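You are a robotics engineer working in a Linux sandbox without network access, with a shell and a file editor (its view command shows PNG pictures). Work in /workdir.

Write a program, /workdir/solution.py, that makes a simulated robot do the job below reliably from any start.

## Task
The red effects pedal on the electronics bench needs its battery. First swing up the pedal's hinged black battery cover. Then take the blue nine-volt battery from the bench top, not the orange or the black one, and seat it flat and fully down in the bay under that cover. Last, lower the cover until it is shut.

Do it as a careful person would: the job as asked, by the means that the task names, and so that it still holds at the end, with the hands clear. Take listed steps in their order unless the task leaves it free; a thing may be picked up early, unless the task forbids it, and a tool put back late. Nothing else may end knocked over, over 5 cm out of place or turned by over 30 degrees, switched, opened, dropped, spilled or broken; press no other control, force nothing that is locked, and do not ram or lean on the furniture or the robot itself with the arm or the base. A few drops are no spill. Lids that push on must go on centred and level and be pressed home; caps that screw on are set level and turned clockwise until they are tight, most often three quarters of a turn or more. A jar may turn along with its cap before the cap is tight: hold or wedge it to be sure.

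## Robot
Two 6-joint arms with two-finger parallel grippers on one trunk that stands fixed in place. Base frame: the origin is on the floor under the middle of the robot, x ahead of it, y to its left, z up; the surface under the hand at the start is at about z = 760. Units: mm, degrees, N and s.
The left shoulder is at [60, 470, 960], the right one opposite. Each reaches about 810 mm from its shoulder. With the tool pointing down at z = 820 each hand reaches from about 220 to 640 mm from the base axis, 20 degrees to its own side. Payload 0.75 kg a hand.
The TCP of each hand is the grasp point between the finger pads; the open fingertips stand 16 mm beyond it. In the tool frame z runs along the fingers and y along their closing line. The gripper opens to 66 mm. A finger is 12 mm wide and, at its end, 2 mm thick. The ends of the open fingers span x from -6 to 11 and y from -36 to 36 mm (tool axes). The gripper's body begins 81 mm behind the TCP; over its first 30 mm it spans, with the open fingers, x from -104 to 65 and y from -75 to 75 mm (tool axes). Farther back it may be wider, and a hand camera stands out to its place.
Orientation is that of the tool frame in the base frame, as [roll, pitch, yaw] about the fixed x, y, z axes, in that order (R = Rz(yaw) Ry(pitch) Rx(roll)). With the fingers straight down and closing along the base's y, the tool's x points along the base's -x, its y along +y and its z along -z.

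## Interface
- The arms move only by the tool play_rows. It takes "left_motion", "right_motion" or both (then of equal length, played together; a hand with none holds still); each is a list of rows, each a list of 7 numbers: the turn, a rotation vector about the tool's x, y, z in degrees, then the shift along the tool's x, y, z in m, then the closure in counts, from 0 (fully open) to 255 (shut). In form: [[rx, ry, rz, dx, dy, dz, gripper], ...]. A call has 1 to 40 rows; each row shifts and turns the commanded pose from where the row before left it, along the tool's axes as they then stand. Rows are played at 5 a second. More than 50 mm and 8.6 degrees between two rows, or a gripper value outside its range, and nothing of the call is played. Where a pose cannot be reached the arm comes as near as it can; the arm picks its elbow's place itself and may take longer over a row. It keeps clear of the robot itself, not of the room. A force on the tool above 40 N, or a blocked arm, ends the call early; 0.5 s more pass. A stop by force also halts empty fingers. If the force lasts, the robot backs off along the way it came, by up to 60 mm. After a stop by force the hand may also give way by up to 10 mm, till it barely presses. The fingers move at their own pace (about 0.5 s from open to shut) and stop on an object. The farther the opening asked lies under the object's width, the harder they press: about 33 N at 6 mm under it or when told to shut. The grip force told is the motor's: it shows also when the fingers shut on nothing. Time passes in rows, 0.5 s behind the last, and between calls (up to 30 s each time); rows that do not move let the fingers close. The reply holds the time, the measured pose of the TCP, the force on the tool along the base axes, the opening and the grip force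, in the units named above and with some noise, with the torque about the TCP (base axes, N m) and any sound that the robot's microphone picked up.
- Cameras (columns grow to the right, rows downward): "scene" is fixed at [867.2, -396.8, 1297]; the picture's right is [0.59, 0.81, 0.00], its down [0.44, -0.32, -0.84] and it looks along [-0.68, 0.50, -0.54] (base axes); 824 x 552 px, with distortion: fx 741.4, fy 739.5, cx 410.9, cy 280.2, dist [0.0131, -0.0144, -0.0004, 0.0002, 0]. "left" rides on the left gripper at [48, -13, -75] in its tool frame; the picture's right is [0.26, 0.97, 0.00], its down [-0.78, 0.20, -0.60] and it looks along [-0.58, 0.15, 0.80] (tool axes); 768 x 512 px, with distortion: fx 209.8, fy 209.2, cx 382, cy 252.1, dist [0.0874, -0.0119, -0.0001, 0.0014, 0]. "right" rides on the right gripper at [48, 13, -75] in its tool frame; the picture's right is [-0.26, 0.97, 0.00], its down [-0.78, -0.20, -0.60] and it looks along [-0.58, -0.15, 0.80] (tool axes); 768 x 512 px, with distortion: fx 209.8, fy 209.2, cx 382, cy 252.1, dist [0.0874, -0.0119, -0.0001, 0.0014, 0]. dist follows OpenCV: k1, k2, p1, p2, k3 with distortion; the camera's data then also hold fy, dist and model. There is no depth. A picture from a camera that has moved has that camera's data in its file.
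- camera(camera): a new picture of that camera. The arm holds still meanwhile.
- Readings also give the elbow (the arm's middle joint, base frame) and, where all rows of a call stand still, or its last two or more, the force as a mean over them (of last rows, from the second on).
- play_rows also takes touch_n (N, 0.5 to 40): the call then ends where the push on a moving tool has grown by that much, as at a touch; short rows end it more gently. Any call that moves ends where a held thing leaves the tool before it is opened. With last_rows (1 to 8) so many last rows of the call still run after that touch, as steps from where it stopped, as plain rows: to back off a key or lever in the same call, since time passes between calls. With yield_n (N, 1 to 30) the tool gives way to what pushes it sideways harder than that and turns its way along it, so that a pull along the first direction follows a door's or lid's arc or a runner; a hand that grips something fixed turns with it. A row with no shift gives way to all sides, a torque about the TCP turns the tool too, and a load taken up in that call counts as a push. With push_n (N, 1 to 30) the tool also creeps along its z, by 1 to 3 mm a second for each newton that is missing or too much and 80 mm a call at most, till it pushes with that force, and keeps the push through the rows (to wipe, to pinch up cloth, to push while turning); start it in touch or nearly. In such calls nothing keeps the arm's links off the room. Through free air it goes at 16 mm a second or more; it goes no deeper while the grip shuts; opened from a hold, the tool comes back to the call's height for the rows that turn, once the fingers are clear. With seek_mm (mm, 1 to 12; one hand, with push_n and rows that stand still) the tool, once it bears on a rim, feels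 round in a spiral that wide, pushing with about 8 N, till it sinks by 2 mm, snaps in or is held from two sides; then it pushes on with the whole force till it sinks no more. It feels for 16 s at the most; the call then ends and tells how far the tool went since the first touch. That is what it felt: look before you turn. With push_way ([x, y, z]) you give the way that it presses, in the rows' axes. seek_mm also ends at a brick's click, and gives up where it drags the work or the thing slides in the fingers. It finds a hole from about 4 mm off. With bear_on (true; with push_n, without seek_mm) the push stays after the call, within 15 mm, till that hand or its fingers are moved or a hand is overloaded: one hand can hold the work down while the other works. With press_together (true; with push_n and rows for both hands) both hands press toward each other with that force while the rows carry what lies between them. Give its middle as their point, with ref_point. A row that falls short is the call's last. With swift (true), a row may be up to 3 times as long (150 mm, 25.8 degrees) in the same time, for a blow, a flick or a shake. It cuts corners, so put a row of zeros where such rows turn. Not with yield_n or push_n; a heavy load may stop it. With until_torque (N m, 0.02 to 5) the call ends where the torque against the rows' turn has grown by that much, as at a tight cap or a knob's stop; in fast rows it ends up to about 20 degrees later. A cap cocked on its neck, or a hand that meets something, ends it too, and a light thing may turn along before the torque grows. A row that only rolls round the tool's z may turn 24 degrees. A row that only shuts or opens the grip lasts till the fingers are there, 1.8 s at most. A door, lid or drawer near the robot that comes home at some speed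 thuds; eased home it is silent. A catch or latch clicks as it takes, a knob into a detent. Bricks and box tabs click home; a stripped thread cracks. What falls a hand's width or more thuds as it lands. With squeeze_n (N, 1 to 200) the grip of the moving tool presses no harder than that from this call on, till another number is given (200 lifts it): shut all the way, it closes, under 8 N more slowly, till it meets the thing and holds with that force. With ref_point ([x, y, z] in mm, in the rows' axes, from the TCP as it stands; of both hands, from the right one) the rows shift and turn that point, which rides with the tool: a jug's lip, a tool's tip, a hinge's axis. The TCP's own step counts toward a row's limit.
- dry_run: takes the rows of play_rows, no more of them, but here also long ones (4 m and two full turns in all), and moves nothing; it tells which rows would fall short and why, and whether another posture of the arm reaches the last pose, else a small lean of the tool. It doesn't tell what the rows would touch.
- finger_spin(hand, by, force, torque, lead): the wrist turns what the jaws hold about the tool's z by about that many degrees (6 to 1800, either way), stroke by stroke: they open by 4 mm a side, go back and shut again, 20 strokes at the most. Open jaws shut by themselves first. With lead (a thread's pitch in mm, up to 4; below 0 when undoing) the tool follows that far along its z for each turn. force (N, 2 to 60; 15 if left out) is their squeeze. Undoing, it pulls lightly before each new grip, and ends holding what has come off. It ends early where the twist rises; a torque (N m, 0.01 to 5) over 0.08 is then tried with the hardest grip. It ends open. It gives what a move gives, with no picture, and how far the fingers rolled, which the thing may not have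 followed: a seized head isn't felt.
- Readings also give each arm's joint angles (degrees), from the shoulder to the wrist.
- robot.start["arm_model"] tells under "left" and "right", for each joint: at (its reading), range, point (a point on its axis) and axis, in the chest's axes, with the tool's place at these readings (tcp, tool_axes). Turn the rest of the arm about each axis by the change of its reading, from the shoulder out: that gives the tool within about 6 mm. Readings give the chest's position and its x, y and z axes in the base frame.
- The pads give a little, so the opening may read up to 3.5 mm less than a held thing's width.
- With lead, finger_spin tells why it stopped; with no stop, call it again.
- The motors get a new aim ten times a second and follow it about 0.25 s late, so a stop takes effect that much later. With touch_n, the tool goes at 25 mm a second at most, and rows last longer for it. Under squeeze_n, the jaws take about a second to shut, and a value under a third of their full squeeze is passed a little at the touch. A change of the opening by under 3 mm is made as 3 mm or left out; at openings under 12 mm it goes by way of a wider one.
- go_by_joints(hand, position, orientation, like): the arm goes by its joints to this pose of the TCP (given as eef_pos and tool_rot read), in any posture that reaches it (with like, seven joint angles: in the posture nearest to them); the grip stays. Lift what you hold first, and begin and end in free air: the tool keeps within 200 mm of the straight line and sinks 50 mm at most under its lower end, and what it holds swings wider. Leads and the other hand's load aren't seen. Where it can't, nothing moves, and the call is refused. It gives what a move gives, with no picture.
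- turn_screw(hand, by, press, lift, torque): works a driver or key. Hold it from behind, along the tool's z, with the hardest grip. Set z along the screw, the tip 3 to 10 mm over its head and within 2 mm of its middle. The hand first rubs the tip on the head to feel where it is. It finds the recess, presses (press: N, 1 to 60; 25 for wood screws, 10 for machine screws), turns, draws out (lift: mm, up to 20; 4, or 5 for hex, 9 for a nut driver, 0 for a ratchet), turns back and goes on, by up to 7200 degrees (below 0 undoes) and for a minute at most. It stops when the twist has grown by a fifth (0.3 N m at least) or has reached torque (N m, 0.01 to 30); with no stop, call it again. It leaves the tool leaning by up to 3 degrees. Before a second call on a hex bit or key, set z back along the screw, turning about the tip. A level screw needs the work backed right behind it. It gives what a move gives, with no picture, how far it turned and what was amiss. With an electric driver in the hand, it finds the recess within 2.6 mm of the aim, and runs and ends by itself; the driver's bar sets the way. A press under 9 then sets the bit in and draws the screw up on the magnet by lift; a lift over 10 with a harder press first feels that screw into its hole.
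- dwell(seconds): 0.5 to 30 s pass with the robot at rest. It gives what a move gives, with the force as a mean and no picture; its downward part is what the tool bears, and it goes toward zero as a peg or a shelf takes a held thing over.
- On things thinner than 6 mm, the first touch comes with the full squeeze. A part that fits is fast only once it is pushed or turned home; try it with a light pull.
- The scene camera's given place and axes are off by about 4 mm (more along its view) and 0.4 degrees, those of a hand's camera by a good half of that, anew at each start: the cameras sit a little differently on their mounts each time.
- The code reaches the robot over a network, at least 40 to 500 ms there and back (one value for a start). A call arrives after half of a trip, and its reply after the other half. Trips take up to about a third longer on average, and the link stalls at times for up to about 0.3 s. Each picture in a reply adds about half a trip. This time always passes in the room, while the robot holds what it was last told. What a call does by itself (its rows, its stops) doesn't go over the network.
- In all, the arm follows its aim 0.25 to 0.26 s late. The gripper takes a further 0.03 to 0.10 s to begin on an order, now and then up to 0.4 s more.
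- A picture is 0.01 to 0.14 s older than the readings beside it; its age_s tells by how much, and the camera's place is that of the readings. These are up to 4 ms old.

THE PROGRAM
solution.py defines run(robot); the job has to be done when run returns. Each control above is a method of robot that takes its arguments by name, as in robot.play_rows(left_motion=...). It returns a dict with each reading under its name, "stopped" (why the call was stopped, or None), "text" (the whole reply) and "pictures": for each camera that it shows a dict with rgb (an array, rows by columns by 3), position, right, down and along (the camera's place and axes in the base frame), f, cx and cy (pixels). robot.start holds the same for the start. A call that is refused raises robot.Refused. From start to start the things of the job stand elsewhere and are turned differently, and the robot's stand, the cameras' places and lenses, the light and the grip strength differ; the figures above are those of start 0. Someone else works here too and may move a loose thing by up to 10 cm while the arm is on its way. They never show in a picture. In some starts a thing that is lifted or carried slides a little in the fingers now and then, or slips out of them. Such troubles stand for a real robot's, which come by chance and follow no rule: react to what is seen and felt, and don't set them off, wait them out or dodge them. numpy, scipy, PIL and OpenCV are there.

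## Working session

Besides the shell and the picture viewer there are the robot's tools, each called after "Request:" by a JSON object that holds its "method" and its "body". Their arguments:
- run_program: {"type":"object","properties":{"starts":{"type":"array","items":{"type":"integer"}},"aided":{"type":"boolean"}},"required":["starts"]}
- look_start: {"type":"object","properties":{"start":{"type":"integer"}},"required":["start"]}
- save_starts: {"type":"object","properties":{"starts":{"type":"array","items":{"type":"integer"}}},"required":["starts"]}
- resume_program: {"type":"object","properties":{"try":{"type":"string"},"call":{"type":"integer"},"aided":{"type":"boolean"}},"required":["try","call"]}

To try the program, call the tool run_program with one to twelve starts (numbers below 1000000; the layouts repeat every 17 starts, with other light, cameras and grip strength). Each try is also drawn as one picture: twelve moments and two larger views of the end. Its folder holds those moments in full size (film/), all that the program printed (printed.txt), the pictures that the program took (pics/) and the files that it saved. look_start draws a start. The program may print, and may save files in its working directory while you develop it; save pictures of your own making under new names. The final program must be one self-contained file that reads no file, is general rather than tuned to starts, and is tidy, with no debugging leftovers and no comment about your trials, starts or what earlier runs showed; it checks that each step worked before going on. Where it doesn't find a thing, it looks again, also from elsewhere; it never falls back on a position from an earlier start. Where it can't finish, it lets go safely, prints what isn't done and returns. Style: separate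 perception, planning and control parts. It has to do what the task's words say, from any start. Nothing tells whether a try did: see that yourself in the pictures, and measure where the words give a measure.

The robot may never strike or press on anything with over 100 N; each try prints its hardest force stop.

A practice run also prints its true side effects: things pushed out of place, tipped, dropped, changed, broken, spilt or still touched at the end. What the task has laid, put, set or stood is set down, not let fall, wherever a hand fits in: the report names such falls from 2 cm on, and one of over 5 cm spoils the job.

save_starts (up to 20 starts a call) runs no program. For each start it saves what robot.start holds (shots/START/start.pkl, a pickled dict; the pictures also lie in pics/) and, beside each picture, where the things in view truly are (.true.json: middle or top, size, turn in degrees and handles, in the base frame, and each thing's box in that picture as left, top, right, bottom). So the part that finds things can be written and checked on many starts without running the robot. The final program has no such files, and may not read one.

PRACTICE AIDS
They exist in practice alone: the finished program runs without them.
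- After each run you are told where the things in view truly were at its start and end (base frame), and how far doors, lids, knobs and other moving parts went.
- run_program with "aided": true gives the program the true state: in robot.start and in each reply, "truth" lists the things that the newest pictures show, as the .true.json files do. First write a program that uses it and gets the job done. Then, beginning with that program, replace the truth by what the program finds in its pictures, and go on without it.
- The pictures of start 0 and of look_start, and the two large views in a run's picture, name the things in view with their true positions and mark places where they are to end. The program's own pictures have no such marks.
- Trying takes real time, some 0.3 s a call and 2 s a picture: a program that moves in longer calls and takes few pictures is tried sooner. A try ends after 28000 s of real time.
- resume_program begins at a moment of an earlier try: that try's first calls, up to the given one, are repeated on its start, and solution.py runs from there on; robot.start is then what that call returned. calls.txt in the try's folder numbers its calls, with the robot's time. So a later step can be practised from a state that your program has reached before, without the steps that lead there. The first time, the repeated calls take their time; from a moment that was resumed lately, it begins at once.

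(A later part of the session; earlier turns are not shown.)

```bash
cd /workdir/dev; cat p3_scene.py p4_kin.py p5a_room.py
```

```text
PEDAL, COVER, BATTERY = range(3)

# How far things may be from where they are believed: the pedal in x, y and
# turn, the battery in three shifts and three turns.
STANDING = np.array([3, 3, 1.5])
SEEN_FROM_AFAR = np.array([8, 8, 1.5])
LYING = np.array([6, 6, 0.2, 0.2, 0.2, 6])
LOOSE = np.array([4, 4, 4, 8, 8, 8])
GRIPPED = np.array([3, 1.5, 3, 1.5, 6, 2])


@dataclass
class Scene:
    """Where things are believed to be; a held battery is given in the tool's frame."""

    pedal: Pose
    cover: float = 0.0
    battery: Pose = None
    held: bool = False

    def blocks(self):
        return [PEDAL_BLOCKS, COVER_BLOCKS] + [BATTERY_BLOCKS] * (self.battery is not None)

    def poses(self):
        return [self.pedal, self.pedal @ cover_pose(self.cover)] + [self.battery] * (self.battery is not None)

    def is_over_pedal(self, place):
        return (np.abs(self.pedal.inverse()(place)[:2]) < (80, 45)).all()

    def is_loaded(self):
        """Whether the battery lies somewhere in the pedal."""
        return self.battery is not None and not self.held and self.is_over_pedal(self.battery.p)

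    def moved_to(self, pedal):
        """With the pedal, and what lies in it, elsewhere."""
        battery = pedal @ self.pedal.inverse() @ self.battery if self.is_loaded() else self.battery
        return replace(self, pedal=pedal, battery=battery)

    def nudged(self, steps):
        """Moved by the pedal's three steps, the cover's one and the battery's six."""
        moved = self.moved_to(self.pedal.nudged(np.array([steps[0], steps[1], 0, 0, 0, steps[2]])))
        return replace(moved, cover=np.clip(self.cover + steps[3], -3, 103),
                       battery=moved.battery and moved.battery.nudged(steps[4:]))


@dataclass
class View:
    """A picture, and its camera's pose as it depends on six unknown errors."""

    picture: Picture
    camera_at: callable
    spread: np.ndarray

    def seen_from(self, scene, errors):
        """The poses of the scene's bodies in the camera's frame."""
        poses = [self.camera_at(errors).inverse() @ pose for pose in scene.poses()]
        if scene.held:
            poses[BATTERY] = self.picture.mount.inverse() @ scene.battery
        return poses

    def on_plane(self, pixels, height):
        """The places at a height over the bench that some pixels show."""
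        camera = self.camera_at(np.zeros(6))
        rays = self.picture.rays(pixels) @ camera.R.T
        return camera.p + rays * (BENCH_Z + height - camera.p[2]) / np.minimum(rays[:, 2:], -1e-3)


def scene_view(picture):
    return View(picture, picture.pose.nudged, np.array([1.0, 1.0, 3.0, 0.05, 0.05, 0.05]))


def tint(rgb, colour):
    """How red or how blue some colours are, whatever their brightness; above zero counts."""
    red, green, blue = np.moveaxis(rgb, -1, 0) / (rgb.sum(-1) + 30)
    if colour == "red":
        return np.minimum(red - green - 0.11, blue - green + 0.03)
    return np.minimum(blue - red - 0.02, blue - green + 0.02)


@dataclass
class Patch:
    """The border of a patch of one colour, and for each body the blocks that make it up."""

    border: np.ndarray
    blocks: list

    def footprint(self, view, height):
        """The middle and the area of the patch, if it lies at a height over the bench."""
        places = view.on_plane(self.border, height)
        return (places.min(0) + places.max(0)) / 2, cv2.contourArea(places[:, :2].astype(np.float32))


def colour_patches(view, colour):
    """The patches of the pedal's or the battery's colour, the largest first."""
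    mask = cv2.morphologyEx((tint(view.picture.rgb, colour) > 0).astype(np.uint8), cv2.MORPH_OPEN, np.ones((2, 2)))
    mask = cv2.morphologyEx(mask, cv2.MORPH_CLOSE, np.ones((5, 5)))
    borders, _ = cv2.findContours(mask, cv2.RETR_EXTERNAL, cv2.CHAIN_APPROX_NONE)
    blocks = [PEDAL_BLOCKS, COVER_BLOCKS, []] if colour == "red" else [[], [], BATTERY_BLOCKS]
    return [Patch(border[:, 0].astype(float), blocks)
            for border in sorted(borders, key=cv2.contourArea, reverse=True) if cv2.contourArea(border) > 40]


def bench_patches(view, colour, height, least, most):
    """The patches that may be things on the bench, of least to most mm², with their places."""
    found = [(patch, *patch.footprint(view, height)) for patch in colour_patches(view, colour)]
    return [(patch, place) for patch, place, area in found
            if least < area < most and 220 < place[0] < 720 and abs(place[1]) < 350]


@dataclass
class Match:
    """A fitted scene; surprise tells how far the camera and the pedal are from what was expected."""

    view: View
    scene: Scene
    errors: np.ndarray
    fit: Fit
    surprise: float

    def merit(self, *bodies):
        return self.fit.count(*bodies) * self.fit.share(*bodies)

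    def shows_pedal(self):
        return self.fit.share(PEDAL, COVER) > 0.48 and self.fit.count(PEDAL, COVER) > 50

    def shows_cover(self):
        return self.shows_pedal() and self.fit.share(COVER) > 0.55 and self.fit.count(COVER) > 20

    def shows_battery(self):
        return self.fit.share(BATTERY) > 0.62 and self.fit.count(BATTERY) > 26 and self.blueness() > 0.01

    def is_sure_of_battery(self):
        return self.shows_battery() and self.fit.share(BATTERY) > 0.85

    def battery_colours(self, points):
        """The colours at points of the battery; NaN where they are hidden."""
        picture, poses = self.view.picture, self.view.seen_from(self.scene, self.errors)
        points = poses[BATTERY](points)
        pixels = picture.project(points)
        colours = picture.sample(pixels)
        in_sight = first_hits(self.scene.blocks(), poses, unit(points))[1] == "blue"
        colours[~in_sight | picture.screened(points) | ~picture.inside(pixels)] = np.nan
        return colours

    def blueness(self):
        tints = tint(self.battery_colours(box_points(-0.4 * BATTERY_SIZE, 0.4 * BATTERY_SIZE, 4)), "blue")
        return np.nanpercentile(tints, 75) if np.isfinite(tints).sum() > 20 else -1.0

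    def terminals_ahead(self):
        """Above zero if the terminals are at the battery's +x end, below if at the other.

        The label's large letters cross its middle at the terminals' end; at the
        other end the middle is plain, between two lines of small letters.
        """
        along, across = np.meshgrid(np.linspace(-19, 19, 20), np.linspace(-9, 9, 13))
        top = np.c_[along.ravel(), across.ravel(), np.full(along.size, BATTERY_SIZE[2] / 2)]
        light = self.battery_colours(top)[:, 0].reshape(along.shape)
        middle = light[5:8].mean(0) - (light[1:4].mean(0) + light[9:12].mean(0)) / 2
        ends = [middle[-7:], middle[:9]]
        if any(np.isnan(end).all() for end in ends):
            return 0.0
        return (np.nanmean(ends[0]) - np.nanmean(ends[1])) / np.nanmean(light)

    def battery(self):
        """The battery's pose, turned so that its x points to the terminals if its label shows them."""
        reverse = not self.scene.held and self.scene.battery.tilt < 30 and self.terminals_ahead() < -0.3
        return self.scene.battery @ Pose.flat(0, 0, 0, 180 * reverse)


def match(view, scene, patch=None, pedal=STANDING, cover=2.0, battery=None, begin=None):
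    """Fit the scene to a view; pedal, cover and battery tell how sure each is beforehand.

    The fit begins at the given values, or with a patch where the bodies of its colour cover it.
    """
    def poses_at(values):
        return view.seen_from(scene.nudged(values[6:]), values[:6])

    def outline_at(poses):
        return visible_outline(view.picture, scene.blocks(), poses)

    def patch_outline_at(poses):
        outline = visible_outline(view.picture, [a or b for a, b in zip(patch.blocks, scene.blocks())], poses)
        return outline.select(np.array([bool(blocks) for blocks in patch.blocks])[outline.body])

    if battery is None:
        battery = GRIPPED if scene.held else LOOSE if scene.is_loaded() else LYING
    spread = np.r_[view.spread, pedal, cover, battery]
    if patch:
        begin = fit_patch(view.picture, patch_outline_at, poses_at, spread, patch.border)
    fit = fit_outline(view.picture, outline_at, poses_at, spread, 0 * spread if begin is None else begin)
    return Match(view, scene.nudged(fit.values[6:]), fit.values[:6], fit, np.linalg.norm((fit.values / spread)[:9]))


def best_match(matches, bodies, enough=0.85):
    """The best of some matches for some bodies; none is made after one that fits well enough."""
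    best = None
    for found in matches:
        best = max(best or found, found, key=lambda each: each.merit(*bodies))
        if min(best.fit.share(body) for body in bodies) > enough:
            break
    return best


def find_pedal(view, scene):
    """Search the whole view for the pedal; None if it is not there."""
    def guesses():
        for patch, place in bench_patches(view, "red", 35, 2500, 80000)[:2]:
            for yaw in scene.pedal.yaw + np.array([0, 35, -35, 70, -70]):
                yield match(view, scene.moved_to(Pose.flat(*place[:2], BENCH_Z, yaw)), patch, pedal=12 * STANDING)

    found = best_match(guesses(), (PEDAL, COVER))
    return found if found and found.shows_pedal() and found.fit.share(PEDAL, COVER) > 0.65 else None


def settled_match(view, scene, pedal, cover, shakes):
    """The best match of the pedal; a poor one is shaken some times, in case it clings to the wrong edges."""
    patches = [None] + colour_patches(view, "red")[:1]
    found = best_match((match(view, scene, patch, pedal, cover) for patch in patches), (PEDAL, COVER))
    for shake in np.random.default_rng(0).normal(0, 0.3, (shakes, 9)) * np.r_[view.spread, pedal]:
        if found.fit.share(PEDAL, COVER) < 0.82:
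            again = match(view, scene, None, pedal, cover, begin=np.r_[found.fit.values[:9] + shake, np.zeros(7)])
            found = best_match([found, again], (PEDAL, COVER), 1.0)
    return found


def locate(view, scene, pedal, cover):
    """Fit the scene to a view: as it is believed, with the cover at other angles, or with the pedal moved."""
    found = settled_match(view, scene, pedal, cover, 12)
    if not found.shows_cover() or found.fit.share(PEDAL, COVER) < 0.7:
        turned = best_match((settled_match(view, replace(scene, cover=angle), pedal, 20.0, 2)
                             for angle in (10, 45, 85)), (PEDAL, COVER))
        if turned.merit(PEDAL, COVER) > 1.1 * found.merit(PEDAL, COVER):
            found = turned
    unlikely = found.surprise > 4.5
    if unlikely or found.fit.share(PEDAL, COVER) < 0.7:
        moved = find_pedal(view, found.scene if found.shows_cover() else scene)
        if moved and moved.merit(PEDAL, COVER) > (0.97 if unlikely else 1.2) * found.merit(PEDAL, COVER):
            return moved
    return found


def find_battery(view, scene):
    """Search the whole view for the blue battery: in the fingers, on the bench or in the pedal."""
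    def covering(patch, guess, doubt, blocks):
        return match(view, replace(scene, battery=guess), replace(patch, blocks=[[], [], blocks]), battery=doubt)

    def placings(blocks, on_bench, in_pedal):
        """Matches to each blue patch, with some rolls for a battery on the bench and others in the pedal."""
        yaws = np.array([0, 45, -45, 90]) + (scene.battery.yaw if scene.battery else -90)
        for height, rolls, doubt in ((0, on_bench, LYING * (4, 4, 1, 1, 1, 4)),
                                     (BAY_FLOOR[2] + 3, in_pedal, LOOSE * (4, 4, 1.5, 2, 2, 3))):
            for patch, place in bench_patches(view, "blue", height + 12, 150, 6000)[:4]:
                if scene.is_over_pedal(place) == bool(height):
                    yield from (covering(patch, lying(place, yaw, roll).shifted(height * UP), doubt, blocks)
                                for roll in rolls for yaw in yaws)

    def guesses():
        yield from believed
        # In dim light only the top face looks blue.
        for blocks in (BATTERY_BLOCKS, LABEL_BLOCKS):
            if scene.held:
                yield from (covering(patch, scene.battery, 2 * GRIPPED, blocks)
                            for patch in colour_patches(view, "blue")[:2])
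            else:
                yield from placings(blocks, [0], [0])
        # Only a hand's camera is near enough to tell that a battery lies on its side.
        if view.picture.mount and not scene.held:
            yield from (found for found in placings(BATTERY_BLOCKS, [90], [90, 45, -45])
                        if found.fit.share(BATTERY) > 0.8)

    believed = [match(view, scene)] if scene.battery else []
    if believed and believed[0].is_sure_of_battery():
        return believed[0]
    return best_match(filter(Match.shows_battery, guesses()), (BATTERY,), 0.95)
# ---------------------------------------------------------------------------
# Planning
# ---------------------------------------------------------------------------

SIDES = ("left", "right")
JOINTS = [0, 1, 3, 4, 5, 6]
STRADDLE = 66        # opening of the fingers astride the cover
UPRIGHT = 94.0       # cover angle for putting the battery in
BEHIND = 25.0        # degrees by which a finger starts behind the cover
HOVER = 26.0         # height of the last look before a grasp
CARRY = 24.0         # height at which the battery is carried
GATE = -120.0        # x, in the pedal's frame, from which the battery goes in
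NEARLY_FLAT = 12.0   # roll up to which a battery is taken as it lies
LEANING = 28.0       # roll from which a battery lies down flat when it is let go
REGRASP_COST = 7.0


class Trouble(Exception):
    """A step cannot be done."""


class Moved(Trouble):
    """A thing has been seen at a new place, so a step has to be planned anew."""


class Linkage:
    """The kinematics of one arm."""

    def __init__(self, start, side):
        model = start["arm_model"][side]
        chest = Pose(start["chest position"])
        self.zero = np.array(model["at"], float)[JOINTS]
        self.low, self.high = np.array(model["range"], float)[JOINTS].T
        self.points = chest(np.array(model["point"])[JOINTS])
        self.axes = unit(np.array(model["axis"])[JOINTS])
        self.tool = chest @ Pose(model["tcp"], Rotation.from_matrix(np.array(model["tool_axes"]).T).as_matrix())

    def corrected(self, errors):
        """The same arm, with each joint turned farther than it reads by its error."""
        other = copy.copy(self)
        other.zero = self.zero - errors
        return other

    def frames(self, joints):
        """The tool's pose, and a point and the direction of each joint's axis."""
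        frame, points, axes = Pose(), [], []
        for point, axis, change in zip(self.points, self.axes, joints - self.zero):
            points.append(frame(point))
            axes.append(frame.R @ axis)
            spin = turn(axis * change)
            frame = frame @ Pose(point - spin @ point, spin)
        return frame @ self.tool, np.array(points), np.array(axes)

    def pose(self, joints):
        return self.frames(joints)[0]

    def jacobian(self, joints):
        """The tool's pose, and its shift and turn for a degree of each joint."""
        tool, points, axes = self.frames(joints)
        return tool, np.vstack([np.radians(np.cross(axes, tool.p - points)).T, axes.T])

    def solve(self, target, seed):
        """The joint angles near seed that reach the target, or None."""
        joints = np.array(seed, float)
        weight = np.array([1, 1, 1, 3, 3, 3])
        for _ in range(30):
            tool, slopes = self.jacobian(joints)
            error, slopes = tool.step_to(target) * weight, slopes * weight[:, None]
            if np.abs(error).max() < 0.01:
                return joints
            change = np.linalg.solve(slopes.T @ slopes + 1e-3 * np.eye(6), slopes.T @ error)
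            joints += change * min(1, 25 / np.abs(change).max())
        return None

    def posture(self, target):
        """The joint angles for a target with the elbow up and the wrist bent down."""
        wrist = target(self.tool.inverse()(self.points[4]))
        if np.linalg.norm(wrist - self.points[1]) > 600:
            return None
        ahead, home = wrist - self.points[0], self.points[4] - self.points[0]
        swing = np.degrees(np.arctan2(ahead[1], ahead[0]) - np.arctan2(home[1], home[0]))
        seed = np.array([self.zero[0] + swing * self.axes[0, 2], 45, 70, 0, 60, 0])
        seed[5] = turn_of(self.pose(seed).R.T @ target.R)[2] * np.sign(self.axes[5] @ self.tool.R[:, 2])
        joints = self.solve(target, seed)
        if joints is not None and wrap(joints[4]) < 0:
            joints[3:] = joints[3] + 180, -joints[4], joints[5] + 180
        return None if joints is None else wrap(joints)

    def line(self, joints, target, step):
        """Joint angles along the straight way to the target, or None."""
        start = self.pose(joints)
        change = start.step_to(target)
        count = int(np.ceil(max(np.linalg.norm(change[:3]) / step, np.linalg.norm(change[3:]) / (0.3 * step), 1)))
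        path = [joints]
        for index in range(1, count + 1):
            path.append(self.solve(start.nudged(change * index / count), path[-1]))
            if path[-1] is None or (path[-1] < self.low).any() or (path[-1] > self.high + 0.5).any():
                return None
        return path[1:]


def leaning(tilt, heading, roll=0.0):
    """A tool that points down, leans by tilt towards heading and has its camera underneath."""
    return turn((0, 0, heading)) @ turn((0, 180 - tilt, 0)) @ turn((0, 0, roll))


def placed(rotation, point, on_tool=(0, 0, 0)):
    """The tool's pose that brings a point of the tool to a place."""
    return Pose(np.asarray(point, float) - rotation @ np.asarray(on_tool, float), rotation)


@lru_cache
def hand_points(opening, up_to=16.0):
    """Points on a hand, in the tool's frame, no farther along the fingers than up_to."""
    parts = [box_points(low, high, 15) for low, high in HAND_BOXES]
    for z in np.linspace(up_to, -80, 18):
        back, front, thick = (np.interp(z, FINGER_SECTIONS[:, 0], sizes) for sizes in FINGER_SECTIONS.T[1:])
        finger = box_points((back, opening / 2, z), (front, opening / 2 + thick, z), 9)
        parts += [finger, finger * (1, -1, 1)]
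    return np.vstack(parts)


class Room:
    """What a hand has to keep clear of."""

    def __init__(self, scene, other_hand=None):
        self.scene = replace(scene, battery=None) if scene.held else scene
        self.other_hand = None if other_hand is None else cKDTree(other_hand)

    def clearance(self, points):
        """The distance to the bench, to the things of the job and to the other hand."""
        gaps = [points[:, 2].min() - BENCH_Z]
        for blocks, pose in zip(self.scene.blocks(), self.scene.poses()):
            local = pose.inverse()(points)
            for block in blocks:
                outside = np.maximum(np.maximum(block.low - local, local - block.high), 0)
                gaps.append(np.sqrt((outside * outside).sum(1).min()))
        if self.other_hand is not None:
            gaps.append(self.other_hand.query(points, distance_upper_bound=60)[0].min() - 12)
        return min(gaps)

    def headroom(self, points):
        """The distance to where other things may stand: beside the pedal, and higher farther off."""
        x, y, z = self.scene.pedal.inverse()(points).T
        height = 40 + np.clip(1.5 * (np.maximum(np.abs(y) - 130, x - 70)), 0, 160)
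        return np.maximum(z - height, -85 - x).min()


def comfort(joints):
    """How many degrees a posture has to spare before it gets awkward."""
    return min(2 * (69.3 - joints[1]), joints[2] - 30, 115 - abs(joints[3]),
               joints[4] - 12, 122 - joints[4], 170 - abs(joints[5]))
```

```bash
cd /workdir/dev; cat p5b_plan.py p6_arm.py
```

```text
def strain(linkage, room, poses, opening, up_to=16.0):
    """How poorly some poses suit an arm; infinite if one is out of reach or in collision."""
    worst = 0.0
    for pose in poses:
        joints = linkage.posture(pose)
        if joints is None or comfort(joints) <= 0:
            return np.inf
        points = pose(hand_points(opening, up_to))
        clearance = room.clearance(points)
        if clearance <= 0.3:
            return np.inf
        worst = max(worst, 40 / (comfort(joints) + 1) + 20 / (clearance + 2) + 0.15 * max(0, -room.headroom(points)))
    return worst


def cost_of(option):
    return option[0]


def cheapest(options, what):
    """The best of some (cost, choice) pairs."""
    cost, choice = min(options, key=cost_of, default=(np.inf, None))
    if not np.isfinite(cost):
        raise Trouble(f"there is no way to {what}")
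    return choice


def route(linkage, room, joints, target, opening):
    """Joint angles from here to a target, by way of a raised arm where something is in between."""
    end = linkage.posture(target)
    if end is None:
        raise Trouble("a place is out of reach")

    def gap(posture):
        points = linkage.pose(posture)(hand_points(opening))
        return min(room.clearance(points), room.headroom(points) + 10)

    def between(*postures):
        return [step for a, b in zip(postures, postures[1:])
                for step in np.linspace(a, b, int(np.abs(b - a).max() / 4) + 2)[1:] if np.abs(b - a).max() > 0]

    options, first, last = [], gap(joints), gap(end)
    for shoulder, elbow in ((0, 0), (4, 2), (8, 8), (12, 8), (16, 16), (25, 22), (35, 35)):
        lift = np.array([0, -shoulder, elbow, 0, 0, 0])
        path = between(joints, joints + lift, end + lift, end) or [end]
        places = np.array([linkage.pose(posture).p for posture in [joints] + path])
        wanted = np.minimum(first + 0.15 * np.linalg.norm(places - places[0], axis=1),
                            last + 0.15 * np.linalg.norm(places - places[-1], axis=1))[1:]
        lack = max(min(want - 3, 22) - gap(posture) for posture, want in zip(path, wanted))
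        if lack <= 0:
            return path
        options.append((lack, path))
    return cheapest(options, "get there")


def outwards(side):
    return 1 if side == "left" else -1


def rest_pose(side):
    return Pose((300, 270 * outwards(side), 1000), leaning(0, -20 * outwards(side)))


def search_poses(side):
    """High places from which a hand's camera overlooks the bench."""
    return [Pose((340, across * outwards(side), 990), leaning(0, -heading * outwards(side)))
            for across, heading in ((70, 20), (220, 0))]


def plan_lookout(linkage, side, scene):
    """A pose in front of the pedal and well above it."""
    return cheapest(((strain(linkage, Room(scene), [pose], 66) + 0.02 * abs(across) + 0.1 * tilt + 0.05 * heading, pose)
                     for across, tilt, heading in itertools.product((0, 40, 80), (38, 48), (15, 30))
                     for pose in [scene.pedal @ Pose((-135, across * outwards(side), 125),
                                                     leaning(tilt, -heading * outwards(side)))]), "look at the pedal")


@dataclass
class Stance:
    """How one hand leans as it comes at the cover from the side."""

    side: str
    tilt: float
    heading: float

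    def at(self, scene, point, on_tool, roll=0.0):
        rotation = leaning(self.tilt, -self.heading * outwards(self.side), roll * outwards(self.side))
        return scene.pedal @ placed(rotation, point, on_tool)

    @property
    def lifter(self):
        """The point of the finger that goes under the tab."""
        return np.array([-4, -STRADDLE / 2 * outwards(self.side), 4])

    @property
    def presser(self):
        """The tip of the finger that holds the pedal down."""
        return np.array([10, (STRADDLE / 2 + 1) * outwards(self.side), 16])

    def astride(self, scene, angle, gap=0.0):
        """With one finger under the cover's tab and the other over the cover near its hinge."""
        roll = np.interp(angle, (0, 20, 50), (20.5, 18, 0)) + gap * np.interp(angle, (0, 20), (1.8, 0))
        depth = np.interp(angle, (50, 90), (3.3, 6)) + gap
        return self.at(scene, cover_pose(angle)((-72.5, 15 * outwards(self.side), -depth)), self.lifter, roll)

    def behind_cover(self, scene, angle):
        """With shut fingers against the cover's outer face."""
        along, across = np.interp(angle, (10, 70), (62, 57)), np.interp(angle, (10, 70), (10, 28))
        return self.at(scene, cover_pose(angle)((-along, across * outwards(self.side), 0.3)), (10, 0, 16))


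def plan_opening(linkages, scene):
    """The stance that levers the cover out of its catch and swings it up."""
    options = []
    for stance in itertools.starmap(Stance, itertools.product(linkages, (56, 60, 64), range(60, 81, 5))):
        linkage, entry = linkages[stance.side], stance.astride(scene, 0, 3)
        cost = strain(linkage, Room(replace(scene, cover=0.0)), [entry, entry @ Pose((0, 0, -20))], STRADDLE)
        if np.isfinite(cost):
            cost += 0.5 * max(strain(linkage, Room(replace(scene, cover=angle)), [stance.astride(scene, angle, 6)], STRADDLE)
                              for angle in (50, UPRIGHT))
        options.append((cost + 0.25 * abs(stance.tilt - 62) + 0.1 * abs(stance.heading - 75), stance))
    return cheapest(options, "open the cover")


def plan_shutting(linkages, scene):
    """The stance that reaches behind the cover and lowers it."""
    options = []
    for side, tilt, heading in itertools.product(linkages, range(45, 66, 5), range(50, 81, 5)):
        stance = Stance(side, tilt, heading)
        shut = stance.behind_cover(scene, 0)
        cost = (strain(linkages[side], Room(scene), [stance.behind_cover(scene, scene.cover + BEHIND)], 0)
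                + strain(linkages[side], Room(replace(scene, cover=0.0)), [shut], 0, -12.0))
        if np.isfinite(cost):
            options.append((cost + max(0, linkages[side].posture(shut)[1] - 60), stance))
    return cheapest(options, "shut the cover")


def in_bay(scene, skew=0.0):
    """The pose of a seated battery, with its terminals towards the contacts."""
    return scene.pedal @ Pose.flat(*(BAY_FLOOR + UP * BATTERY_SIZE[2] / 2), skew - 90)


def has_moved(before, after):
    """Whether a thing is so far from where it was that a plan for it has to be made anew."""
    return (np.linalg.norm(before.step_to(after).reshape(2, 3), axis=1) > (20, 15)).any()


def is_open(scene):
    return scene.cover > UPRIGHT - 6


def is_shut(scene):
    return scene.cover < 1.4


def is_seated(scene):
    if not scene.is_loaded():
        return False
    battery = scene.pedal.inverse() @ scene.battery
    off = np.abs(battery.p - BAY_FLOOR - UP * BATTERY_SIZE[2] / 2)
    return (off < (5, 6, 3.5)).all() and battery.tilt < 7 and abs(np.cos(np.radians(battery.yaw))) < 0.3


@dataclass
class Grasp:
    """A hold on the battery; quarter counts turns from its terminals to the hand's heading."""

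    side: str
    quarter: int
    tilt: float
    height: float

    @property
    def width(self):
        return BATTERY_SIZE[0 if self.quarter % 2 else 1]

    @property
    def opening(self):
        return self.width + 14

    def on(self, battery, above=0.0):
        hand = placed(leaning(self.tilt, 90 * self.quarter), UP * (self.height + above), (5, 0, 11))
        return Pose.flat(*battery.p, battery.yaw) @ hand

    def resembles(self, other):
        return (self.side, self.quarter) == (other.side, other.quarter) and abs(self.tilt - other.tilt) <= 10


@dataclass
class Move:
    """A grasp and its end: a place on the bench to regrasp from, or else the bay, with some skew."""

    grasp: Grasp
    place: Pose = None
    skew: float = 0.0

    @property
    def side(self):
        return self.grasp.side


def grip_on(tool, battery):
    """A battery's pose in the frame of a tool whose fingers have shut on it."""
    grip = tool.inverse() @ Pose.flat(*battery.p, battery.yaw, battery.roll)
    return grip.shifted((0, -grip.p[1], 0))


def on_bench(battery):
    return lying(battery.p, battery.yaw, battery.roll)


def before_pedal(scene, battery):
    """A battery's pose, drawn back until it is in front of the pedal."""
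    return battery.shifted(scene.pedal.R[:, 0] * min(0, GATE - scene.pedal.inverse()(battery.p)[0]))


def before_bay(scene, skew):
    return before_pedal(scene, in_bay(scene, skew).shifted(20 * UP))


def carrying_way(scene, side, grip, start, goal):
    """Tool poses that lift the battery, draw it clear of the pedal and bring it to a goal.

    grip is the battery's pose in the tool's frame. The hand turns by way of the
    heading that points away from its shoulder, which keeps the wrist in range.
    """
    lifted = on_bench(start).shifted(UP * (CARRY + (BAY_FLOOR[2] if scene.is_over_pedal(start.p) else 0)))
    drawn = before_pedal(scene, lifted)
    first, last = (wrap(Pose(R=pose.R @ grip.R.T @ leaning(0, 0).T).yaw + 50 * outwards(side))
                   for pose in (drawn, goal))
    change = np.r_[goal.p - drawn.p, last - first, wrap(goal.roll - drawn.roll)]
    swing = [Pose.flat(*(np.r_[drawn.p, drawn.yaw, drawn.roll] + share * change))
             for share in np.linspace(0, 1, int(np.abs(change[3:]).max() / 20) + 3)[1:-1]]
    return [pose @ grip.inverse() for pose in (lifted, drawn, *swing, goal)]


class Transfer:
    """Plans how the battery gets into the bay; grasps like those that have failed are shunned."""

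    def __init__(self, linkages, scene, failed):
        self.linkages, self.scene, self.failed = linkages, scene, failed
        self.room = Room(replace(scene, battery=None))
        self.seatings = []
        for side, tilt in itertools.product(linkages, range(25, 61, 5)):
            grasp = Grasp(side, 1, tilt, 6.5)
            cost, skew = min((strain(linkages[side], self.room,
                                     [grasp.on(in_bay(scene, skew), above) for above in (0, 20)], 45, -45.0)
                              + 2 * abs(skew) + 0.1 * tilt, skew) for skew in np.array([0, -1.5, -3]) * outwards(side))
            if np.isfinite(cost):
                self.seatings.append((cost, Move(grasp, skew=skew)))

    def holding(self, grasp, poses):
        return strain(self.linkages[grasp.side], self.room, poses, grasp.width + 6, 10.0)

    def taking(self, grasp, battery):
        return (self.holding(grasp, [grasp.on(battery), grasp.on(battery, HOVER)])
                + 2 * sum(map(grasp.resembles, self.failed)) ** 2)

    def with_carrying(self, options, battery):
        """The best of some (cost, move) pairs, with what the way to the move's end adds."""
        best = np.inf, None
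        for cost, move in sorted(options, key=cost_of):
            if cost < best[0]:
                grip = grip_on(move.grasp.on(battery), battery)
                goal = move.place.shifted(CARRY * UP) if move.place else before_bay(self.scene, move.skew)
                way = [(move.place or goal) @ grip.inverse(), *carrying_way(self.scene, move.side, grip, battery, goal)]
                best = min(best, (cost + max(0, self.holding(move.grasp, way) - 3), move), key=cost_of)
        return best

    def seating(self, battery):
        """The best way for a battery straight into the bay."""
        return self.with_carrying([(cost + self.taking(move.grasp, battery), move)
                                   for cost, move in self.seatings if abs(battery.roll) <= NEARLY_FLAT], battery)

    def staging(self, battery):
        """The best way to a place on the bench from which the battery can go into the bay."""
        quarters, tilts, rolls = range(4), range(5, 46, 10), [0]
        if abs(battery.roll) > NEARLY_FLAT:
            quarters, tilts = (1, 3), range(5, 56, 10)
            rolls = [roll for roll in (LEANING - 180, -LEANING, 0, LEANING, 180 - LEANING)
                     if abs(roll - battery.roll) < 70]
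        grasps = [Grasp(*choice, 6.5 if self.scene.is_loaded() else 3.5)
                  for choice in itertools.product(self.linkages, quarters, tilts)]
        picks, options = [(self.taking(grasp, battery), grasp) for grasp in grasps], []
        for x, y, yaw in itertools.product((-135, -185), (-50, 0, 50), (-120, -90, -60)):
            flat = lying(self.scene.pedal((x, y, 0)), self.scene.pedal.yaw + yaw)
            rest = self.seating(flat)[0] + 0.01 * np.linalg.norm(battery.step_to(flat)) + REGRASP_COST
            options += [(cost + rest + bool(roll), Move(grasp, lying(flat.p, flat.yaw, roll)))
                        for roll in rolls for cost, grasp in picks]
        return self.with_carrying(options, battery)

    def next_move(self):
        options = [self.seating(self.scene.battery)]
        if options[0][0] > min(map(cost_of, self.seatings), default=np.inf) + REGRASP_COST:
            options.append(self.staging(self.scene.battery))
        return cheapest(options, "take the battery")
# ---------------------------------------------------------------------------
# Control
# ---------------------------------------------------------------------------

class Controls:
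    """The robot, its newest readings and the poses that its hands were last told to take."""

    def __init__(self, robot):
        self.robot, self.readings = robot, dict(robot.start)
        self.commands = {side: self.pose(side) for side in SIDES}
        self.clicks = 0

    def pose(self, side):
        angles = Rotation.from_euler("xyz", self.readings[f"{side}_tool_rot"], degrees=True)
        return Pose(self.readings[f"{side}_eef_pos"], angles.as_matrix())

    def call(self, control, **arguments):
        """Use a control and keep its readings; False if it was stopped, which resets the commands."""
        try:
            self.readings.update(getattr(self.robot, control)(**arguments))
        except self.robot.Refused as refusal:
            raise Trouble(f"the robot refused: {refusal}") from refusal
        self.clicks += "click" in str(self.readings.pop("heard", ""))
        if self.readings["stopped"]:
            self.commands = {side: self.pose(side) for side in SIDES}
        return not self.readings["stopped"]

    def play(self, side, rows, end):
        done = all(self.call("play_rows", **{f"{side}_motion": rows[first:first + 40]})
                   for first in range(0, len(rows), 40))
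        if done:
            self.commands[side] = end
        return done

    def picture(self, camera):
        self.call("dwell", seconds=0.5)
        return Picture(self.robot.camera(camera=camera)["pictures"][camera])


class Arm:
    """One arm with its camera, moved so that its joints' friction is made up for.

    A joint rests while its command is within a band around its angle, so each
    joint is commanded to the edge of that band in the way that it has to turn.
    The band's middle, the sag, is learnt from every free move.
    """

    BAND = np.array([0.15, 1.15, 0.4, 0.3, 0.22, 0.3])
    JITTER = np.array([0.07, 0.2, 0.25, 0.25, 0.22, 0.25])
    CARE = np.array([1.0, 1.0, 0.8, 0.5, 0.5, 0.5])
    STIFFNESS = np.array([4.0, 4.0, 6.0, 1.3, 4.0, 0.37])
    MOST_DOUBT = np.array([1.0, 1.0, 1.3, 3.0, 2.0, 3.0])
    LEAST_DOUBT = np.array([0.25, 0.3, 0.4, 0.6, 0.6, 0.6])

    def __init__(self, controls, side):
        start = controls.robot.start
        self.controls, self.side = controls, side
        self.nominal = self.linkage = Linkage(start, side)
        self.corrected_at = np.full(6, np.inf)
        self.closure = 0
        self.sag = np.array([0.0, -0.6, 0.1, -0.1, -0.1, 0.0])
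        self.goal = self.joints()
        picture = Picture(start["pictures"][side])
        self.mount = find_mount(picture, controls.pose(side).inverse() @ picture.pose, self.opening())

    def read(self, name):
        return self.controls.readings[f"{self.side}_{name}"]

    def opening(self):
        return float(self.read("opening"))

    def joints(self):
        """The joint angles as read, made finer with the tool's reading."""
        coarse = np.array(self.read("joint angles"), float)[JOINTS]
        tool, slopes = self.nominal.jacobian(coarse)
        weight = np.array([1, 1, 1, 0.7, 0.7, 0.7])
        slopes = slopes * weight[:, None]
        return coarse + np.linalg.solve(slopes.T @ slopes + 0.2 * np.eye(6),
                                        slopes.T @ (tool.step_to(self.controls.pose(self.side)) * weight))

    def pose(self):
        """Where the tool truly is, as far as the pictures have shown."""
        return self.linkage.pose(self.joints())

    def points(self):
        return self.pose()(hand_points(round(self.opening())))

    def picture(self):
        picture = self.controls.picture(self.side)
        picture.add_fingers(self.mount, self.opening())
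        return picture

    def doubt(self):
        """How large the joints' errors may be: the larger the farther the arm has gone since it was corrected."""
        change = np.abs(self.joints() - self.corrected_at).max()
        return np.minimum(self.LEAST_DOUBT * (1 + change / 30), self.MOST_DOUBT)

    def view(self, picture):
        """The view of a picture that was taken where the arm now is."""
        joints, linkage = self.joints(), self.linkage
        return View(picture, lambda errors: linkage.pose(joints + errors) @ self.mount, self.doubt())

    def correct(self, errors):
        """Take in the joints' errors that a picture has shown."""
        self.linkage, self.corrected_at = self.linkage.corrected(errors), self.joints()

    def lead(self):
        joints = self.joints()
        commanded = self.nominal.solve(self.controls.commands[self.side], joints)
        return np.zeros(6) if commanded is None else commanded - joints

    def lead_for(self, force, torque):
        """How far the command has to lead each joint for a force and a torque (N mm)."""
        slopes = self.linkage.jacobian(self.joints())[1]
        return (np.degrees(slopes[:3].T) @ force + slopes[3:].T @ torque) / 1000 / self.STIFFNESS

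    def play(self, commands):
        """Play commanded joint angles as rows; False if the robot stopped early."""
        rows, pose = [], self.controls.commands[self.side]
        for joints in commands:
            change = pose.step_to(self.nominal.pose(np.clip(joints, self.nominal.low + 0.2, self.nominal.high - 0.2)))
            count = int(max(np.linalg.norm(change[:3]) / 48, np.linalg.norm(change[3:]) / 8.3)) + 1
            for _ in range(count):
                shift, spin = pose.R.T @ change[:3] / count, pose.R.T @ change[3:] / count
                rows.append([*spin.tolist(), *(shift / 1000).tolist(), self.closure])
                pose = pose.nudged(change / count)
        done = self.controls.play(self.side, rows, pose)
        felt = -self.lead_for(self.read("contact_force"), 1000 * np.array(self.read("wrist_torque")))
        if np.abs(self.lead() - felt).max() > 4:
            # The robot has cut a row short, so its command is not the one that was sent.
            self.controls.commands[self.side] = self.nominal.pose(self.joints() + felt)
        return done

    def grip(self, opening):
        """Open or shut the fingers; returns the opening that they reach."""
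        closure = int(np.clip(255 * (1 - opening / 66), 0, 255))
        if closure != self.closure:
            self.closure = closure
            self.controls.play(self.side, [[0, 0, 0, 0, 0, 0, closure]] * 3, self.controls.commands[self.side])
        return self.opening()

    def follow(self, path, free=True):
        """Follow joint angles; free tells that nothing is touched at the end."""
        before = last = self.joints()
        way, commands = np.zeros(6), []
        driven = np.ptp(np.vstack([before, *path]), axis=0) > self.JITTER / 2
        for index, joints in enumerate(path):
            coming = path[min(index + 1, len(path) - 1)] - last
            way = np.where(np.abs(coming) > 0.02, np.sign(coming), way) * driven
            commands.append(joints + self.sag + way * self.BAND)
            last = joints
        self.goal = last
        done = self.play(commands + commands[-1:])
        if free:
            if not done or np.linalg.norm(self.miss()[:3]) > 25:
                raise Trouble(f"the {self.side} arm was stopped on its way")
            self.learn(way, before)

    def learn(self, way, before):
        """Correct the sag of the joints that were driven, by how they came to rest."""
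        seen = np.clip(self.lead() - way * self.BAND - self.sag, -1.5, 1.5)
        moved = (self.joints() - before) * way > self.JITTER / 2
        self.sag = self.sag + np.where(moved, 0.4 * seen, 0.3 * way * self.JITTER)

    def miss(self):
        return self.pose().step_to(self.linkage.pose(self.goal))

    def settle(self, tolerance=1.0, tries=10):
        """Close in on the goal, driving as few and as steady joints as will do."""
        for _ in range(tries):
            miss, joints = self.miss() * self.CARE, self.joints()
            if np.linalg.norm(miss) < tolerance:
                return
            slopes = self.linkage.jacobian(joints)[1] * self.CARE[:, None]
            risk = 0.35 * (np.linalg.norm(slopes, axis=0) * self.JITTER) ** 2
            options = []
            for chosen in np.array(list(itertools.product((0, 1), repeat=6)))[1:]:
                change = np.linalg.lstsq(slopes * chosen, miss, rcond=None)[0] * chosen
                options.append((((slopes @ change - miss) ** 2).sum() + risk @ chosen, change))
            change = cheapest(options, "settle")
            if not self.play([joints + change + self.sag + np.sign(change) * self.BAND]):
                break
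            self.learn(np.sign(change), joints)
        if np.linalg.norm(self.miss() * self.CARE) > tolerance + 3:
            raise Trouble(f"something is in the {self.side} hand's way")

    def move(self, *targets, step=15.0, free=True):
        """Go along straight lines through true poses."""
        path = [self.joints()]
        for target in targets:
            leg = self.linkage.line(path[-1], target, step)
            if leg is None:
                raise Trouble(f"the {self.side} arm cannot reach far enough")
            path += leg
        self.follow(path[1:], free)

    def push(self, force, torque=(0, 0, 0), shares=(0.5, 0.8, 1, 1)):
        """Press with shares of a force and a torque (N mm) in turn, as far as the shoulder's range allows."""
        joints, lead = self.joints(), self.lead_for(force, torque)
        lead += np.clip(lead, -self.BAND, self.BAND)
        lead *= min(1.0, (self.nominal.high[1] - 0.3 - joints[1] - self.sag[1]) / max(lead[1], 1e-6))
        self.play(joints + self.sag + np.outer(shares, lead))

    def relax(self):
        self.play([self.joints() + self.sag] * 2)

    def withdraw(self, distance):
        """Draw the fingers straight back, or raise the arm if they cannot go that way."""
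        path = self.linkage.line(self.joints(), self.pose() @ Pose((0, 0, -distance)), 10)
        self.follow(path or [self.joints() - (0, lift, 0, 0, 0, 0) for lift in range(1, 6)], free=False)
```

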